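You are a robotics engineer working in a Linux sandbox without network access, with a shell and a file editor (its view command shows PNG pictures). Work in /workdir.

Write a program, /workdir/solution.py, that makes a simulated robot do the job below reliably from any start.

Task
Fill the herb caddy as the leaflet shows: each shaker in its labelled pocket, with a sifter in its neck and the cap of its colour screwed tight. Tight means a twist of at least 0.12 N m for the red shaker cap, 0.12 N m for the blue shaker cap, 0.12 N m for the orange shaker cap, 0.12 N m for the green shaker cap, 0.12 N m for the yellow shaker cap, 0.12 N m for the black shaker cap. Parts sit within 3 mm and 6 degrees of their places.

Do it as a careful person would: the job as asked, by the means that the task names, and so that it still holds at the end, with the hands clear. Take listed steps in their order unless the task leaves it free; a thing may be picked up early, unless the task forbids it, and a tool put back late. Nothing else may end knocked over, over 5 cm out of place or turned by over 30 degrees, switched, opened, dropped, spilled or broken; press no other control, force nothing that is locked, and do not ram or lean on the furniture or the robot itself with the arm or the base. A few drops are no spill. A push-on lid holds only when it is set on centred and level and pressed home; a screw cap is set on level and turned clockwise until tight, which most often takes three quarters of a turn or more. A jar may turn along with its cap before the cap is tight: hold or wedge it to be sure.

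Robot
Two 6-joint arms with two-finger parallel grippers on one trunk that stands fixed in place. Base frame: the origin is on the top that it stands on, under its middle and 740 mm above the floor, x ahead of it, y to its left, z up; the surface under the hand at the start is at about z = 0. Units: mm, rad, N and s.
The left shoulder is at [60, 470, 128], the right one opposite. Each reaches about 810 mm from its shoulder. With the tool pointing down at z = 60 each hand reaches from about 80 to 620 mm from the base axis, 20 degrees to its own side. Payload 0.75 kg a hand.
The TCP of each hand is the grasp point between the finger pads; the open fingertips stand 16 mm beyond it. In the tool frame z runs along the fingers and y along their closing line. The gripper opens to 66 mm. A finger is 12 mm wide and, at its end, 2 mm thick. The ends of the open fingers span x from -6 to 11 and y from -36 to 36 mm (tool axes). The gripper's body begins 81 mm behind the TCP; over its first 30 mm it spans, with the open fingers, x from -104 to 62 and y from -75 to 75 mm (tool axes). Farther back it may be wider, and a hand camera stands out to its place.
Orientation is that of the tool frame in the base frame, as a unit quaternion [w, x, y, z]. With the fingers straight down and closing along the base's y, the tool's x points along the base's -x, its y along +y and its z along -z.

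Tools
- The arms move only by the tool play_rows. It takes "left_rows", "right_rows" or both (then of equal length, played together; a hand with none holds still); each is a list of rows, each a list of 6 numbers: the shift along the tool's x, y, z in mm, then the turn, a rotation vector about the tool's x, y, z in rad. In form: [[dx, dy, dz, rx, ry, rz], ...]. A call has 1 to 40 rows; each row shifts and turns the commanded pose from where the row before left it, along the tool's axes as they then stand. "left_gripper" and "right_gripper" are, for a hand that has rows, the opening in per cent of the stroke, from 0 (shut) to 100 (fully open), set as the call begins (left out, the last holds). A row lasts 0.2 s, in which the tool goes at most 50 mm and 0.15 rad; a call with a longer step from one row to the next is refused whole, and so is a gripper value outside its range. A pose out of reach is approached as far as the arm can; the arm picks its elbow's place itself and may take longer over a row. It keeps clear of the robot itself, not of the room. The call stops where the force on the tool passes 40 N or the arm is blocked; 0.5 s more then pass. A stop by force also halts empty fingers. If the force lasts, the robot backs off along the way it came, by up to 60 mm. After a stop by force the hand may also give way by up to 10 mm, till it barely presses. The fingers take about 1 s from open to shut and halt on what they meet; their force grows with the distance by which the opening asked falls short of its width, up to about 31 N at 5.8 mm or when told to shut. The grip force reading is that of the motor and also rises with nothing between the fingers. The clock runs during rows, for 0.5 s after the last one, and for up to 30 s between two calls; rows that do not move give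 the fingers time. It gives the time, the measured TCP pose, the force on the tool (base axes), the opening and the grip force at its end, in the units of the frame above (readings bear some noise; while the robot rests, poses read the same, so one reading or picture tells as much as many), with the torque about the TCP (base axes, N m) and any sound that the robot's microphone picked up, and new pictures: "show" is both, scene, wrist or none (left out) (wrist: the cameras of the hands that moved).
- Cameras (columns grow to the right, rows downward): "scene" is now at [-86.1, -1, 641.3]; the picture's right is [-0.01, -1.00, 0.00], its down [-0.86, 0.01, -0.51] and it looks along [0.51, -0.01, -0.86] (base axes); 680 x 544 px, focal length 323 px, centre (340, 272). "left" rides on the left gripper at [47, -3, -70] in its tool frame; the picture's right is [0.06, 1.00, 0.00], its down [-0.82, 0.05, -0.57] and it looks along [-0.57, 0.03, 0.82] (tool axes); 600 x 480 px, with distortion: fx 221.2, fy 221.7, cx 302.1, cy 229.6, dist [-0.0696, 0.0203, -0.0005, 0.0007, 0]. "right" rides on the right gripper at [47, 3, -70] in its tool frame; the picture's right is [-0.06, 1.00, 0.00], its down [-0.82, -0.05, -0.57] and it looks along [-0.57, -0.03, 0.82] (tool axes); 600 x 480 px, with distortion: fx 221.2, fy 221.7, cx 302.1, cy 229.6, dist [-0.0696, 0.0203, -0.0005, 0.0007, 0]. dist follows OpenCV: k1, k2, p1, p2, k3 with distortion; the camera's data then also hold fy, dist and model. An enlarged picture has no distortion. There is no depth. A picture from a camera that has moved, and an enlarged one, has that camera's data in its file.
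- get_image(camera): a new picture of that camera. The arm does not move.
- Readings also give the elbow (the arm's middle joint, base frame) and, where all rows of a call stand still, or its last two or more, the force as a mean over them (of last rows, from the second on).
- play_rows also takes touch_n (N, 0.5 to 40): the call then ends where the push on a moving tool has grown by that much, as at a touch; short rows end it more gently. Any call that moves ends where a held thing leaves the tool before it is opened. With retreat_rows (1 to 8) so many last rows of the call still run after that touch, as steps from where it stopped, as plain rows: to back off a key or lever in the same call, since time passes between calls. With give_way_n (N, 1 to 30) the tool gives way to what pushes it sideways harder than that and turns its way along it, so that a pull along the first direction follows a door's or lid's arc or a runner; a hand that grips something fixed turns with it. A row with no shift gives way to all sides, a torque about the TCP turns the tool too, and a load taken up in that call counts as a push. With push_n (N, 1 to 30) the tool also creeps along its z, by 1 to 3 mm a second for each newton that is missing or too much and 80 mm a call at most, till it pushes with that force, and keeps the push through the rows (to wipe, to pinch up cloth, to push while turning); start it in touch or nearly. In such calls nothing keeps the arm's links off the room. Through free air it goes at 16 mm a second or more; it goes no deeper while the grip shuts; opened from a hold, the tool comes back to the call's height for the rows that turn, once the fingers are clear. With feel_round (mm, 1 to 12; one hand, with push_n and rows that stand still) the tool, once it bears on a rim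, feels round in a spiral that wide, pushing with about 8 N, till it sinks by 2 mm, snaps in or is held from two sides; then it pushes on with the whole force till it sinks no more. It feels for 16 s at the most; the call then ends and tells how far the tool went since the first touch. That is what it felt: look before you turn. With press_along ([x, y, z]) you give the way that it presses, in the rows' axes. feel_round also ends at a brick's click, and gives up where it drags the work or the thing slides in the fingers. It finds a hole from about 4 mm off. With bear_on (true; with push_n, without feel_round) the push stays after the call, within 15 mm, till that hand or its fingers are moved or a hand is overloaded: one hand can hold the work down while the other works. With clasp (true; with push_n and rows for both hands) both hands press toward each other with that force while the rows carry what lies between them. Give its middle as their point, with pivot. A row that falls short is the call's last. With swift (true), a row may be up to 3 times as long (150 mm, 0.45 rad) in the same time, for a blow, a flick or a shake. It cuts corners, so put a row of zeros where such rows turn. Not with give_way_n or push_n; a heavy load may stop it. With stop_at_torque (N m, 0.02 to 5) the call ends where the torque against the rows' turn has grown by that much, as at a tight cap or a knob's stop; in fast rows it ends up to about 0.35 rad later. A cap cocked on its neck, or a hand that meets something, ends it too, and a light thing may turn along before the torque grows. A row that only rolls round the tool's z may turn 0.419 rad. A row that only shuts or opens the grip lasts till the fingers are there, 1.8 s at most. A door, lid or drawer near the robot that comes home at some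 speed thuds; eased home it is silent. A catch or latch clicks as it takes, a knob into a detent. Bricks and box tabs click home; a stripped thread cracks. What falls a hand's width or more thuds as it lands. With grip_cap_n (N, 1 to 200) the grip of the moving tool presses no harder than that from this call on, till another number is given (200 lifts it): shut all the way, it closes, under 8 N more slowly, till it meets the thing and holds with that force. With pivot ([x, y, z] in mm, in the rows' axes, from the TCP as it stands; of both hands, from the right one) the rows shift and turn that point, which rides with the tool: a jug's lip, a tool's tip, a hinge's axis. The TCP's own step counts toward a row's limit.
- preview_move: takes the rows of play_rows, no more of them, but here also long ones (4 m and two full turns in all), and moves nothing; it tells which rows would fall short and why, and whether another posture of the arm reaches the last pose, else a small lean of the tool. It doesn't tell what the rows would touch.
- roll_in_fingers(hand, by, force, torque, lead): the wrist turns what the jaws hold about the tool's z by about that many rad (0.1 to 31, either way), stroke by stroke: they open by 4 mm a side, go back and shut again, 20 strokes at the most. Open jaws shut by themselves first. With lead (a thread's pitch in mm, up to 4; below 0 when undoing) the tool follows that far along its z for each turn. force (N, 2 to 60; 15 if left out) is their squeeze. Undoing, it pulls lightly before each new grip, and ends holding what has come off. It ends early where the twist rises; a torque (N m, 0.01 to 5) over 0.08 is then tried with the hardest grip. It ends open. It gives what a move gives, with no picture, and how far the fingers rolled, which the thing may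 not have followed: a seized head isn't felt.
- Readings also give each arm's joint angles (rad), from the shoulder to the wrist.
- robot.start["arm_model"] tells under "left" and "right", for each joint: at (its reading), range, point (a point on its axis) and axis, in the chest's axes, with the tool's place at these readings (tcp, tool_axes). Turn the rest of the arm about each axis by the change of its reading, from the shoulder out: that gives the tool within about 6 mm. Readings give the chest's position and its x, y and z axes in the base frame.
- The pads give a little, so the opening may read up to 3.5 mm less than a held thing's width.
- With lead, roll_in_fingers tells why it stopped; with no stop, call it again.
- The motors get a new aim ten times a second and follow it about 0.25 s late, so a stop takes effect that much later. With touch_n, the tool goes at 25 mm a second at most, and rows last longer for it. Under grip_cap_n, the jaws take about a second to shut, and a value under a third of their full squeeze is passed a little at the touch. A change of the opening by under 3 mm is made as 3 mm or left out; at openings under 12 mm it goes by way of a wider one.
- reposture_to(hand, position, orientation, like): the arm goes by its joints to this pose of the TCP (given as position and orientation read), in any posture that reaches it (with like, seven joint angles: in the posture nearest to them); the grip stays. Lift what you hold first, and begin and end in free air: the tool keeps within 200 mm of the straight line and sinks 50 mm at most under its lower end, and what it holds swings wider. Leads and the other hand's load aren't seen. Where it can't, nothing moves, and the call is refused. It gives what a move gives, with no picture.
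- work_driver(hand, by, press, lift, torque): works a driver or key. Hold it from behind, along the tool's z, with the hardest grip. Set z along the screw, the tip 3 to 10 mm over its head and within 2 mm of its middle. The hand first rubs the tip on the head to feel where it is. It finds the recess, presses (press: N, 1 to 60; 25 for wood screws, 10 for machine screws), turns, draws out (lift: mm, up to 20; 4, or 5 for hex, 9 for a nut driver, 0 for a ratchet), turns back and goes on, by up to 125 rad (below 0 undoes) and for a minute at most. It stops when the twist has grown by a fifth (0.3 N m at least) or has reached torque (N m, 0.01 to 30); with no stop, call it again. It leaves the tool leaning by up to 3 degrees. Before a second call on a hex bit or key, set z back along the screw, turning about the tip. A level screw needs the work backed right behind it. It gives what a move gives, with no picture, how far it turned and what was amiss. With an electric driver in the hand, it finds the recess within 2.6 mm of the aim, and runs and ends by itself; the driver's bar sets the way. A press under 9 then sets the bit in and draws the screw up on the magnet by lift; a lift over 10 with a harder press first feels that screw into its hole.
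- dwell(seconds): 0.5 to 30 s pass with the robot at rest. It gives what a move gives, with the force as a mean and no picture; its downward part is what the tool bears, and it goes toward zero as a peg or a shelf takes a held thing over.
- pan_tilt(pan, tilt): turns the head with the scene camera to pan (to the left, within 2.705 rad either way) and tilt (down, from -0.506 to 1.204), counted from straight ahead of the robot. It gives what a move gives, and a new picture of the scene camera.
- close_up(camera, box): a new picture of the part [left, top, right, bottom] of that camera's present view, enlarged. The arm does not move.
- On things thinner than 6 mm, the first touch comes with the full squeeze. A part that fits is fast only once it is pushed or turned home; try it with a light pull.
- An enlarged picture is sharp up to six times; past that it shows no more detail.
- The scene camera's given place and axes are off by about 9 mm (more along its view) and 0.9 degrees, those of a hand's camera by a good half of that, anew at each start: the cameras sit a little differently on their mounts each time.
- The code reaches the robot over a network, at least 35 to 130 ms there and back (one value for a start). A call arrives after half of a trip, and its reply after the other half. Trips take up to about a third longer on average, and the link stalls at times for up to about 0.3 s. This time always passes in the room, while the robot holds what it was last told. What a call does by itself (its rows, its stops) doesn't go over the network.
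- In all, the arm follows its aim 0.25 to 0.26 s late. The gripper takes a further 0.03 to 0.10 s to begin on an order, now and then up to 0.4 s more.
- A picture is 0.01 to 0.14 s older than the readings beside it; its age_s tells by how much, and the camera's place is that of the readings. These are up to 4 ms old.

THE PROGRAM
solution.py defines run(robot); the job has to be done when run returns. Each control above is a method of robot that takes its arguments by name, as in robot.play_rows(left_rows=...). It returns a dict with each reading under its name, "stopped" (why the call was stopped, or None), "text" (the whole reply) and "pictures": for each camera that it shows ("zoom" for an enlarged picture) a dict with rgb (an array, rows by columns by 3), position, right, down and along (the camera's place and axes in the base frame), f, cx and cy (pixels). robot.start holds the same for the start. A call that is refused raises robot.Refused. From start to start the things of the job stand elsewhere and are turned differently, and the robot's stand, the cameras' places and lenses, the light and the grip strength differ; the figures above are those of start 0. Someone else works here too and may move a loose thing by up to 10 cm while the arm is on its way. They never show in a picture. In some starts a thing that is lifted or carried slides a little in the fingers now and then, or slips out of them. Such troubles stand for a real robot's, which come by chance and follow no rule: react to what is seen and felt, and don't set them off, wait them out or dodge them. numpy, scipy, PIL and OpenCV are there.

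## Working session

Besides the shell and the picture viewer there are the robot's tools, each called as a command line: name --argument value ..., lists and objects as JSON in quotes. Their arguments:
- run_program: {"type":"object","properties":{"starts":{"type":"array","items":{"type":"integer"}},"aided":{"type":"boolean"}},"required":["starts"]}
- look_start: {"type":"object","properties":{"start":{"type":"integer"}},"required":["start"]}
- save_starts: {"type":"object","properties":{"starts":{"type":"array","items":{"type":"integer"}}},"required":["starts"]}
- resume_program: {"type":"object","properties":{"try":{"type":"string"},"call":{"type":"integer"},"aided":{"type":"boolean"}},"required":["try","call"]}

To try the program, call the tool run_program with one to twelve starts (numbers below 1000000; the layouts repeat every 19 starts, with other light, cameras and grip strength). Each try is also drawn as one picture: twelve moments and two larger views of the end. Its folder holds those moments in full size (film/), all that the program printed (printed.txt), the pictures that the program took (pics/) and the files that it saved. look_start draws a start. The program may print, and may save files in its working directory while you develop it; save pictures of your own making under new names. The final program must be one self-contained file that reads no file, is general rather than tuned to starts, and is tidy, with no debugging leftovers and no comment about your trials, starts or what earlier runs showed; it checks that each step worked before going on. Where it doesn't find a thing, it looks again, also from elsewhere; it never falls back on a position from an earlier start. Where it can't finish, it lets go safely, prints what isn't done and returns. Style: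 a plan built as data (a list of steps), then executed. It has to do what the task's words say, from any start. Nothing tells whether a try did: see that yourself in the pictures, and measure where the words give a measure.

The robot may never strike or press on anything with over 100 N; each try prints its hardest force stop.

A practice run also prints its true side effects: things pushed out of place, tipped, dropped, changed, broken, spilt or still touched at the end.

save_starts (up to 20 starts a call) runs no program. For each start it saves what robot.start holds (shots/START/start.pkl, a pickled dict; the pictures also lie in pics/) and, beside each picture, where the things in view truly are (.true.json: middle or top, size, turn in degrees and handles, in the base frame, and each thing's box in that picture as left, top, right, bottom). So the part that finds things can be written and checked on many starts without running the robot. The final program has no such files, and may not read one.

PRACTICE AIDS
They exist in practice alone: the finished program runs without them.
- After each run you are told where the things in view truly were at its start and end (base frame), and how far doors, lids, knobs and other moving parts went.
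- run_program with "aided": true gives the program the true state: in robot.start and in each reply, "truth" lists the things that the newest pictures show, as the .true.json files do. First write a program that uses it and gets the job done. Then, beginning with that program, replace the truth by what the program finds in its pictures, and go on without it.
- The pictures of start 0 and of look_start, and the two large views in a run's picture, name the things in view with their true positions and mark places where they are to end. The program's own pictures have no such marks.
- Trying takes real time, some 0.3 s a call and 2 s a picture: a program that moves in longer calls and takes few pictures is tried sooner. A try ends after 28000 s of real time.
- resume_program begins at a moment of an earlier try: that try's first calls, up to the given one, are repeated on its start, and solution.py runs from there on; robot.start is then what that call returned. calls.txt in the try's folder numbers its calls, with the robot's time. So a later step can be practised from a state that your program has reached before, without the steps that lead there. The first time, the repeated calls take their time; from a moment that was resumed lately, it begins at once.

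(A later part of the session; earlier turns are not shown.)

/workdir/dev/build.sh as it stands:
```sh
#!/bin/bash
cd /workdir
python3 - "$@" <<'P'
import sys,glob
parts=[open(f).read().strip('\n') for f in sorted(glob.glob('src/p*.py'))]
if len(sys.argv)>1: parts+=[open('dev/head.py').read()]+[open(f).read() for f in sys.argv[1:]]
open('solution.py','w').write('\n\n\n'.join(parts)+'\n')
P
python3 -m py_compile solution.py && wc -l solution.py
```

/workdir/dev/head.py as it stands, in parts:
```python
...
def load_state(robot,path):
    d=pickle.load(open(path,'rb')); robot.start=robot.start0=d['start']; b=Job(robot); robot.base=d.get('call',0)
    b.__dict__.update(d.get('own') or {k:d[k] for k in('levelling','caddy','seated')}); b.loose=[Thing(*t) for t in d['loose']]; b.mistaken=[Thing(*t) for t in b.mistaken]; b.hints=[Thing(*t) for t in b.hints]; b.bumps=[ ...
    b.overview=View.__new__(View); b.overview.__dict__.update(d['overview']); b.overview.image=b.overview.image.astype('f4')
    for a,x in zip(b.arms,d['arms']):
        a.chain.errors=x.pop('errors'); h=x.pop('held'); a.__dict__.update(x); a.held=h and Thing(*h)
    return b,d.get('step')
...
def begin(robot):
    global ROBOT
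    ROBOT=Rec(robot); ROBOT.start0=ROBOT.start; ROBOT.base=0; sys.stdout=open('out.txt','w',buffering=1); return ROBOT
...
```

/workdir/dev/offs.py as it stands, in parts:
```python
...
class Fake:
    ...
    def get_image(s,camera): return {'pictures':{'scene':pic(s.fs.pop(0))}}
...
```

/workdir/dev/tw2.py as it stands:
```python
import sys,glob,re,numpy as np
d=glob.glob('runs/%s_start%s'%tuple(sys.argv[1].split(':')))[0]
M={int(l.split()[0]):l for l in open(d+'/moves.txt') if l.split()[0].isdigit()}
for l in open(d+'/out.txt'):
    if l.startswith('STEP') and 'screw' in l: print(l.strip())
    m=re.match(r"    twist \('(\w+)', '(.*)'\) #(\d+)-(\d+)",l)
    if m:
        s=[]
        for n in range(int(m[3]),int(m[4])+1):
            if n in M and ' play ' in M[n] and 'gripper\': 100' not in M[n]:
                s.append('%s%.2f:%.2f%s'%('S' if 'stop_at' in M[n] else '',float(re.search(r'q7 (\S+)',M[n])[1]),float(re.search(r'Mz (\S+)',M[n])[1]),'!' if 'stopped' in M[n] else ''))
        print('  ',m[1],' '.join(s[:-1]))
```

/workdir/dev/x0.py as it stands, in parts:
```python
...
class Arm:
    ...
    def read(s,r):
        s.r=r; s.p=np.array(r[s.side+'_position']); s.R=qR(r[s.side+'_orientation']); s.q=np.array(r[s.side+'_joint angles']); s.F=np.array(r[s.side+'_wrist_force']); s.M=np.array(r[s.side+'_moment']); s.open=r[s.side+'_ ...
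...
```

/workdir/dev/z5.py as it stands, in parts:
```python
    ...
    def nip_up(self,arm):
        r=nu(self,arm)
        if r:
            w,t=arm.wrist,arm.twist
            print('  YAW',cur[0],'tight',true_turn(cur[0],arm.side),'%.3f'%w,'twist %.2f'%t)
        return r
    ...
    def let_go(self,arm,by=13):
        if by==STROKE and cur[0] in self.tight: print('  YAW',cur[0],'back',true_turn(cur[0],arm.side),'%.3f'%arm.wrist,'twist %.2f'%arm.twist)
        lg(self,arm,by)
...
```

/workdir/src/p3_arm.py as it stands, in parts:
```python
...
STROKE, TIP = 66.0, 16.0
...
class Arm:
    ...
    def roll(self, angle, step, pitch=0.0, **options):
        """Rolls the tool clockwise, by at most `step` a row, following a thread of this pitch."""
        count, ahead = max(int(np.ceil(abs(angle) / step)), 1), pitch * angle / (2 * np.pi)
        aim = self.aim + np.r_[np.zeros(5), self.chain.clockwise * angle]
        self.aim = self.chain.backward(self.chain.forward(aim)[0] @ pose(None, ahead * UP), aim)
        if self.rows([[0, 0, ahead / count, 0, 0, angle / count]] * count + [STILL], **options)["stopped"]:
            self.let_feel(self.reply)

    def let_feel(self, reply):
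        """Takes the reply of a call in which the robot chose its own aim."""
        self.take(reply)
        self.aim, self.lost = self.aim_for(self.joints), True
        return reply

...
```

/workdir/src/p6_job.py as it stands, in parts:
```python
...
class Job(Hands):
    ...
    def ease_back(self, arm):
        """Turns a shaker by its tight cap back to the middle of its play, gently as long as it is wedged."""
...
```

resume_program --try "063_start325" --call 460 --aided true

```text
start 325: the program ran to its end; ended at 946 s after 252 calls; force stops 0; side effects: none; picture: runs/068_start325/film.png
truly, at the start (base frame, mm): bamboo herb caddy middle [330.0, -21.0, 17.0], turned 95.0 degrees; garlic shaker middle [394.0, 333.0, 41.0], turned -91.0 degrees; white sifter middle [248.0, 324.0, 11.0], turned -86.0 degrees; oregano shaker middle [398.0, 261.0, 41.0], turned -82.0 degrees; white sifter middle [252.0, 252.0, 11.0], turned -86.0 degrees; salt shaker middle [403.0, 189.0, 41.0], turned -78.0 degrees; white sifter middle [257.0, 181.0, 11.0], turned -86.0 degrees; chilli shaker middle [400.0, -230.0, 41.0], turned -96.0 degrees; white sifter middle [254.0, -229.0, 11.0], turned -91.0 degrees; pepper shaker middle [400.0, -302.0, 41.0], turned -87.0 degrees; white sifter middle [108.0, -336.0, 7.0], turned -40.0 degrees; seasoning shaker middle [399.0, -374.0, 41.0], turned -83.0 degrees; white sifter middle [179.0, -395.0, 7.0], turned -80.0 degrees; red shaker cap middle [321.0, 329.0, 15.0], turned -86.0 degrees; blue shaker cap middle [325.0, 257.0, 15.0], turned -86.0 degrees; orange shaker cap middle [330.0, 185.0, 15.0], turned -86.0 degrees
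truly, at the end (base frame, mm): bamboo herb caddy middle [331.0, -21.0, 17.0], turned 95.0 degrees; garlic shaker middle [369.0, -93.0, 49.0], turned 5.0 degrees; white sifter middle [370.0, -93.0, 87.0], turned 120.0 degrees; oregano shaker middle [287.0, -100.0, 49.0], turned 94.0 degrees; white sifter middle [357.0, 57.0, 87.0], turned 12.0 degrees; salt shaker middle [357.0, 57.0, 49.0], turned 5.0 degrees; chilli shaker middle [281.0, -26.0, 49.0], turned -85.0 degrees; pepper shaker middle [363.0, -19.0, 49.0], turned 5.0 degrees; white sifter middle [287.0, -100.0, 87.0], turned 180.0 degrees; seasoning shaker middle [274.0, 50.0, 49.0], turned 95.0 degrees; white sifter middle [363.0, -19.0, 87.0], turned -73.0 degrees; red shaker cap middle [281.0, -26.0, 86.0], turned -174.0 degrees; blue shaker cap middle [325.0, 257.0, 15.0], turned -86.0 degrees; orange shaker cap middle [274.0, 50.0, 86.0], turned -123.0 degrees; green shaker cap middle [327.0, -229.0, 15.0], turned -91.0 degrees; yellow shaker cap middle [327.0, -301.0, 15.0], turned -91.0 degrees
```

```bash
cd /workdir && d=$(ls -d runs/*_start325 | tail -1); echo $d; grep -v -E "dip|check_|      see" $d/out.txt | cut -c1-200; head -32 $d/moves.txt | cut -c1-170; python3 dev/tw2.py ${d:5:3}:325
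```

```text
runs/068_start325
STEP 14 put a sifter in the black shaker call 460 t 0 real 0
    examine ('[ 176.6 -388.9    7. ]', 'slant 0') #4-5
    pick ('right', 'sifter', None, '[ 175.8 -385.6    1.7] y40.1 t0.0', 34.0) #0-13
    touch_down ('[165.3 -38.6   7.1]', 'slant 0', 'pitch 14', '[ 0.3  1.3 -0.5  0.5  0.1  0. ]') #18-20
    set_down [165.3 -38.5   0. ] y101.3 t0.0 #13-23
    examine ('[164.8 -38.4   6.9]', 'slant 0') #25-26
    pick ('right', 'sifter', None, '[165.3 -38.5   0. ] y101.3 t0.0', 34.0) #23-34
    lower (True, '[-0.6  0.4  1.3 -0.7  0.7]', 'r541') #39-49
    confirm [-1.4 -0.1 68.1] y-48.4 t0.0 #52-54
STEP 15 put a sifter in the yellow shaker call 514 t 678.0 real 61
    examine ('[238.9 332.9  10.8]', 'slant 0') #58-59
    pick ('left', 'sifter', None, '[244.3 334.1   2.3] y33.7 t0.1', 33.7) #54-66
    touch_down ('[166.2 -40.3   7. ]', 'slant 0', 'pitch 0', '[ 1.2 -0.3  1.3 -0.2 -0.  -0.2]') #71-73
    set_down [166.3 -40.4   0. ] y14.3 t0.0 #66-76
    examine ('[166.5 -39.9   7. ]', 'slant 0') #80-81
    pick ('right', 'sifter', None, '[166.3 -40.4   0. ] y14.3 t0.0', 34.0) #76-89
    lower (True, '[-0.1  0.9  1.1 -0.9  0.1]', 'r486') #95-102
    confirm [ 0.7 -1.2 67.7] y144.7 t0.1 #105-107
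STEP 16 screw the orange cap tight call 567 t 744.0 real 126
    examine ('[323.  194.4  15.5]', 'slant 0') #111-112
    pick ('left', 'cap', 'orange', '[326.3 194.5   2.7] y1.5 t0.1', 41.8) #107-119
    lower (True, '[-0.2  0.6  1.2  1.4 -1.6]', 'r471') #125-132
  YAW orange before (0.0, 95.0, 57.0) -2.786
    twist ('loose', '2.85') #133-138
  YAW orange after (-1.0, 95.0, 94.0) 2.854
    confirm [-0.7 -1.4 66. ] y39.7 t0.2 #139-141
  YAW orange before (-1.0, 95.0, 94.0) -2.796
  YAW orange tight (-7.0, 95.0, -129.0) 1.112 twist 0.37
  YAW orange back (0.0, 95.0, -123.0) 0.995 twist -0.06
    twist ('TIGHT', '0.99') #148-174
  YAW orange after (0.0, 95.0, -123.0) 0.986
  EST orange (0.0, 95.0, -123.0) ('0.1', '0.69', 55)
    confirm [ 0.5 -0.4 63.7] y48.7 t0.0 #178-180
STEP 17 screw the red cap tight call 640 t 847.3 real 300
    examine ('[311.5 338.2  15.2]', 'slant 0') #182-183
    pick ('left', 'cap', 'red', '[316.3 338.    3.7] y-3.2 t0.2', 42.8) #180-191
    lower (True, '[ 0.6 -1.1  1.5  1.3  0.1]', 'r542') #199-207
  YAW red before (-2.0, 95.0, 4.0) -2.786
    twist ('loose', '2.86') #208-213
  YAW red after (-2.0, 95.0, 41.0) 2.857
    confirm [-0.6 -1.  65.9] y-15.9 t0.1 #214-216
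  YAW red before (-2.0, 95.0, 41.0) -2.798
  YAW red tight (-7.0, 95.0, 179.0) 1.213 twist 0.52
  YAW red back (0.0, 95.0, -175.0) 1.098 twist -0.02
    twist ('TIGHT', '1.09') #222-246
  YAW red after (0.0, 95.0, -174.0) 1.094
  EST red (0.0, 95.0, -174.0) ('-0.1', '0.65', 56)
    confirm [-0.5 -0.8 63.3] y-16.5 t0.2 #250-252
DONE call 712 t 945.2 real 466
1 617.8 repo left 0 {} [357.5, 62.6, 134.2] q7 1.717 F [5.4, -4.8, 0.9] Mz -0.03 op 46.9 0.0  
2 623.6 play left 26 {} [307.3, 392.2, 225.7] q7 0.0 F [5.6, -2.5, 1.6] Mz 0.03 op 46.9 0.0  
3 624.4 repo right 0 {} [298.1, -404.4, 220.0] q7 -0.017 F [-5.0, -0.5, -3.5] Mz -0.05 op 46.9 0.1  
4 626.4 play right 7 {'right_gripper': 71.21212121212122} [201.0, -368.7, 129.3] q7 -0.063 F [0.0, 0.5, 4.5] Mz 0.02 op 46.9 0.1  
keys []
6 627.3 repo right 0 {} [200.9, -368.7, 129.1] q7 -0.063 F [0.2, 0.9, -0.6] Mz -0.01 op 46.9 0.0  
7 628.9 play right 5 {'right_gripper': 71.21212121212122} [184.1, -387.5, 40.8] q7 -0.08 F [1.3, 0.1, 3.3] Mz 0.01 op 46.9 0.0  
keys []
9 630.3 play right 4 {} [180.9, -389.9, 21.9] q7 -0.058 F [-2.3, -1.2, 18.1] Mz 0.0 op 46.9 0.1  
10 631.8 play right 1 {'right_gripper': 0.0} [181.2, -389.7, 20.3] q7 -0.063 F [0.5, 0.2, 6.5] Mz 0.01 op 34.0 32.8  
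11 633.0 play right 3 {} [183.8, -387.3, 34.9] q7 -0.072 F [0.5, 0.1, -6.1] Mz 0.03 op 34.0 32.8  
12 633.7 repo right 0 {} [184.7, -386.4, 35.3] q7 -0.075 F [-1.7, -0.2, 1.8] Mz 0.02 op 34.0 32.9  
keys []
14 637.1 play right 12 {} [184.5, -304.7, 99.4] q7 -0.148 F [-2.6, -4.4, -0.5] Mz 0.01 op 33.7 32.3  
15 639.2 play right 8 {} [174.3, -190.4, 58.8] q7 -0.25 F [-3.3, -6.2, -0.9] Mz -0.04 op 33.7 32.1  
16 640.8 play right 5 {} [168.4, -98.4, 59.0] q7 -0.347 F [-2.1, -7.6, 0.2] Mz -0.02 op 33.7 32.3  
17 642.4 play right 5 {} [164.7, -39.9, 44.6] q7 -0.414 F [-0.1, 0.6, 2.8] Mz 0.05 op 33.7 32.4  
keys []
19 644.0 play right 4 {} [165.3, -39.7, 29.0] q7 -0.419 F [-1.1, 0.1, 2.2] Mz 0.0 op 33.7 32.7  
20 645.5 play right 5 {} [164.8, -39.8, 23.5] q7 -0.422 F [0.7, 3.8, 8.7] Mz -0.04 op 33.7 32.6  
21 646.5 play right 2 {} [164.7, -39.7, 23.6] q7 -0.424 F [-0.8, -2.3, -1.2] Mz 0.02 op 33.7 32.0  
22 647.4 play right 1 {'right_gripper': 70.75757575757575} [165.1, -39.7, 23.7] q7 -0.422 F [-0.4, 0.1, -1.5] Mz -0.01 op 46.9 0.0  
23 649.4 play right 7 {} [164.2, -40.9, 126.9] q7 -0.449 F [1.0, 0.4, -3.9] Mz -0.02 op 46.9 0.0  
24 650.2 repo right 0 {} [164.0, -40.4, 127.0] q7 -0.449 F [-0.1, 1.2, -0.5] Mz 0.04 op 46.9 0.1  
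25 652.0 play right 6 {'right_gripper': 71.21212121212122} [166.3, -41.4, 131.1] q7 -0.173 F [1.8, 9.3, -0.3] Mz 0.01 op 46.9 0.0  
keys []
27 653.5 play right 4 {'right_gripper': 71.21212121212122} [167.5, -40.9, 36.5] q7 -0.183 F [0.1, 0.8, 3.4] Mz 0.04 op 46.9 0.1  
keys []
29 654.8 play right 3 {} [168.6, -41.5, 21.5] q7 -0.175 F [0.6, 1.2, 3.5] Mz 0.03 op 46.9 0.1  
30 655.7 play right 2 {} [166.1, -42.8, 21.4] q7 -0.182 F [-1.1, -3.3, -1.8] Mz 0.02 op 46.9 0.1  
31 656.7 play right 1 {'right_gripper': 0.0} [165.7, -42.6, 21.5] q7 -0.187 F [-1.6, -3.2, -0.5] Mz 0.04 op 34.0 32.9  
32 657.8 play right 3 {} [165.4, -42.8, 35.3] q7 -0.187 F [0.3, 2.7, -4.7] Mz -0.01 op 34.0 32.9  
STEP 16 screw the orange cap tight call 567 t 744.0 real 126
   loose S-1.01:0.02 S-2.85:0.04 -2.85:0.00
   TIGHT S-0.83:-0.02! -0.85:0.00 -0.86:0.16 -0.88:0.19 -0.90:0.23 -0.93:0.21 -0.95:0.23 -0.98:0.23 -1.00:0.23 -1.02:0.26 -1.04:0.26 -1.07:0.26 -1.10:0.27 -1.11:0.37 -1.10:0.09 -1.10:0.07 -1.10:0.01 -1.09:-0.02 -1.07:-0.02 -1.07:-0.04 -0.99:-0.06
STEP 17 screw the red cap tight call 640 t 847.3 real 300
   loose S-1.01:0.07 S-2.85:0.03 -2.85:0.04
   TIGHT S-0.72:-0.02! -0.73:0.02 -0.75:0.04 -0.78:0.08 -0.80:0.14 -0.82:0.14 -0.85:0.16 S-1.17:0.02! -1.18:0.11 -1.20:0.16 -1.21:0.27 -1.21:0.52 -1.21:0.01 -1.20:-0.02 -1.19:-0.04 -1.18:-0.03 -1.18:-0.01 -1.16:-0.02 -1.10:-0.02
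```

```bash
cd /workdir && cat > dev/z6.py <<'P'
def run(robot):
    reply=robot.start; robot=begin(robot); job,first=load_state(robot,'/workdir/runs/062_start310/state_19.pkl')
    arm=job.arms[1]; arm.let_feel({**reply,'stopped':None})
    def rel():
        p=ROBOT.get_image(camera='left'); T={t['name']:t for t in p['truth']}
        j,c=T['salt shaker']['yaw'],T['blue shaker cap']['yaw']
        return 'jar %.0f rel %.0f'%((j-T['bamboo herb caddy']['yaw']+180)%360-180,(c-j+180)%360-180)
    for i in range(15): arm.roll(.025,.025)
    print('tight',arm.wrist,arm.twist)
    job.ease_back(arm); print(rel())
    for k in range(4):
        arm.roll(.08,.025); print(job.nip_up(arm),arm.twist); arm.roll(.012*k,.025); print(arm.twist)
        job.ease_back(arm); print(rel())
    job.let_go(arm,STROKE)
P
dev/build.sh dev/z6.py
```

```text
2367 solution.py
```

resume_program --try "062_start310" --call 894 --aided true

```text
start 310: the program ran to its end; ended at 1406 s after 82 calls; force stops 0; side effects: none; picture: runs/069_start310/film.png
truly, at the start (base frame, mm): bamboo herb caddy middle [352.0, -29.0, 17.0], turned 178.0 degrees; garlic shaker middle [431.0, 326.0, 41.0], turned -92.0 degrees; white sifter middle [285.0, 317.0, 11.0], turned -87.0 degrees; oregano shaker middle [435.0, 254.0, 41.0], turned -83.0 degrees; white sifter middle [289.0, 245.0, 11.0], turned -87.0 degrees; salt shaker middle [439.0, 182.0, 41.0], turned -79.0 degrees; white sifter middle [294.0, 173.0, 11.0], turned -87.0 degrees; chilli shaker middle [449.0, -226.0, 41.0], turned -93.0 degrees; white sifter middle [303.0, -231.0, 11.0], turned -88.0 degrees; pepper shaker middle [452.0, -298.0, 41.0], turned -84.0 degrees; white sifter middle [306.0, -303.0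, 11.0], turned -88.0 degrees; seasoning shaker middle [454.0, -370.0, 41.0], turned -80.0 degrees; white sifter middle [288.0, -362.0, 11.0], turned 40.0 degrees; red shaker cap middle [358.0, 321.0, 15.0], turned -87.0 degrees; blue shaker cap middle [362.0, 250.0, 15.0], turned -87.0 degrees; orange shaker cap middle [366.0, 178.0, 15.0], turned -87.0 degrees
truly, at the end (base frame, mm): bamboo herb caddy middle [332.0, -64.0, 17.0], turned 179.0 degrees; garlic shaker middle [408.0, -35.0, 49.0], turned 178.0 degrees; white sifter middle [407.0, -34.0, 87.0], turned -150.0 degrees; oregano shaker middle [406.0, -116.0, 49.0], turned 178.0 degrees; white sifter middle [333.0, -33.0, 87.0], turned -151.0 degrees; salt shaker middle [257.0, -30.0, 49.0], turned 178.0 degrees; chilli shaker middle [331.0, -115.0, 49.0], turned 177.0 degrees; pepper shaker middle [333.0, -33.0, 49.0], turned 179.0 degrees; seasoning shaker middle [255.0, -112.0, 49.0], turned -2.0 degrees; red shaker cap middle [331.0, -115.0, 86.0], turned -134.0 degrees; blue shaker cap middle [257.0, -30.0, 86.0], turned -173.0 degrees; orange shaker cap middle [255.0, -112.0, 86.0], turned -149.0 degrees; green shaker cap middle [406.0, -116.0, 86.0], turned -93.0 degrees; yellow shaker cap middle [379.0, -301.0, 15.0], turned -88.0 degrees; black shaker cap middle [381.0, -373.0, 15.0], turned -88.0 degrees; second steel tray middle [378.0, -301.0, 6.0], turned -88.0 degrees
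```

```bash
cd /workdir && d=$(ls -d runs/*_start310 | tail -1); echo $d; cat $d/out.txt; grep -o -E "q7 \S+|Mz \S+" $d/moves.txt | awk '{printf "%s%s",$2,(NR%2?":":" ")}'
```

```text
runs/069_start310
tight 1.213000154501371 0.5284548948036405
jar -1 rel 8
True 0.5125753647637057
0.4826044688688309
jar -1 rel 9
True 0.4904472823139206
0.5995430701895024
jar -1 rel 9
True 0.5610554901102022
0.6213945344768016
jar -1 rel 8
True 0.43009187854101166
0.6393941251325599
jar -1 rel 9
-0.923:0.02 -0.934:0.18 -0.956:0.22 -0.979:0.2 -1.026:0.05 -1.047:0.02 -1.07:0.06 -1.1:0.04 -1.129:0.05 -1.15:0.04 -1.176:0.05 -1.196:0.07 -1.203:0.26 -1.208:0.4 -1.213:0.53 -1.211:0.05 -1.206:0.03 -1.203:0.02 -1.194:-0.05 -1.187:-0.02 -1.178:-0.05 -1.171:0.0 -1.098:-0.01 -1.157:0.1 -1.183:0.1 -1.201:0.17 -1.204:0.31 -1.213:0.51 -1.216:0.48 -1.211:0.03 -1.204:-0.03 -1.201:-0.04 -1.197:-0.08 -1.182:-0.05 -1.178:0.0 -1.168:-0.07 -1.093:0.01 -1.164:0.05 -1.185:0.04 -1.201:0.13 -1.206:0.34 -1.211:0.49 -1.216:0.6 -1.21:0.01 -1.203:-0.01 -1.19:0.0 -1.185:-0.03 -1.176:-0.01 -1.166:0.04 -1.096:-0.02 -1.166:0.09 -1.19:0.1 -1.199:0.17 -1.206:0.35 -1.213:0.56 -1.23:0.62 -1.22:0.01 -1.215:0.02 -1.211:0.01 -1.199:0.0 -1.19:-0.02 -1.115:-0.01 -1.187:0.01 -1.203:0.04 -1.213:0.23 -1.218:0.43 -1.229:0.64 -1.223:0.01 -1.216:-0.04 -1.211:-0.04 -1.199:-0.04 -1.192:-0.01 -1.187:-0.04 -1.105:0.0 -1.105:-0.02 -1.105:-0.01 -1.11:-0.01 
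```

```bash
cd /workdir && dev/build.sh && awk 'length>120{print FILENAME": "FNR}' solution.py; python3 - <<'P'
import ast,re,collections
src=open('solution.py').read(); t=ast.parse(src)
names=collections.Counter(re.findall(r'[A-Za-z_]\w*',src))
defs=set()
for n in ast.walk(t):
    if isinstance(n,(ast.FunctionDef,ast.ClassDef)): defs.add(n.name)
    if isinstance(n,ast.Name) and isinstance(n.ctx,ast.Store): defs.add(n.id)
    if isinstance(n,ast.Attribute) and isinstance(n.ctx,ast.Store): defs.add(n.attr)
    if isinstance(n,ast.alias): defs.add(n.asname or n.name)
print('used once:',[d for d in defs if names[d]<2])
P
python3 -m pyflakes solution.py 2>&1 | head; grep -n -i -E "print\(|open\(|pickle|truth|debug|trial|run [0-9]|start [0-9]|todo" solution.py; cp solution.py /tmp/solution_final1.py; cp -r src /tmp/src_ctx_j
```

```text
2234 solution.py
used once: ['run']
python3.13: No module named pyflakes
2223:            print(f"{step.words}: {trouble}")
2232:            print("Not done: " + "; ".join(step.words for step in PLAN[number:-1]))
2234:    print("The caddy is filled.")
```

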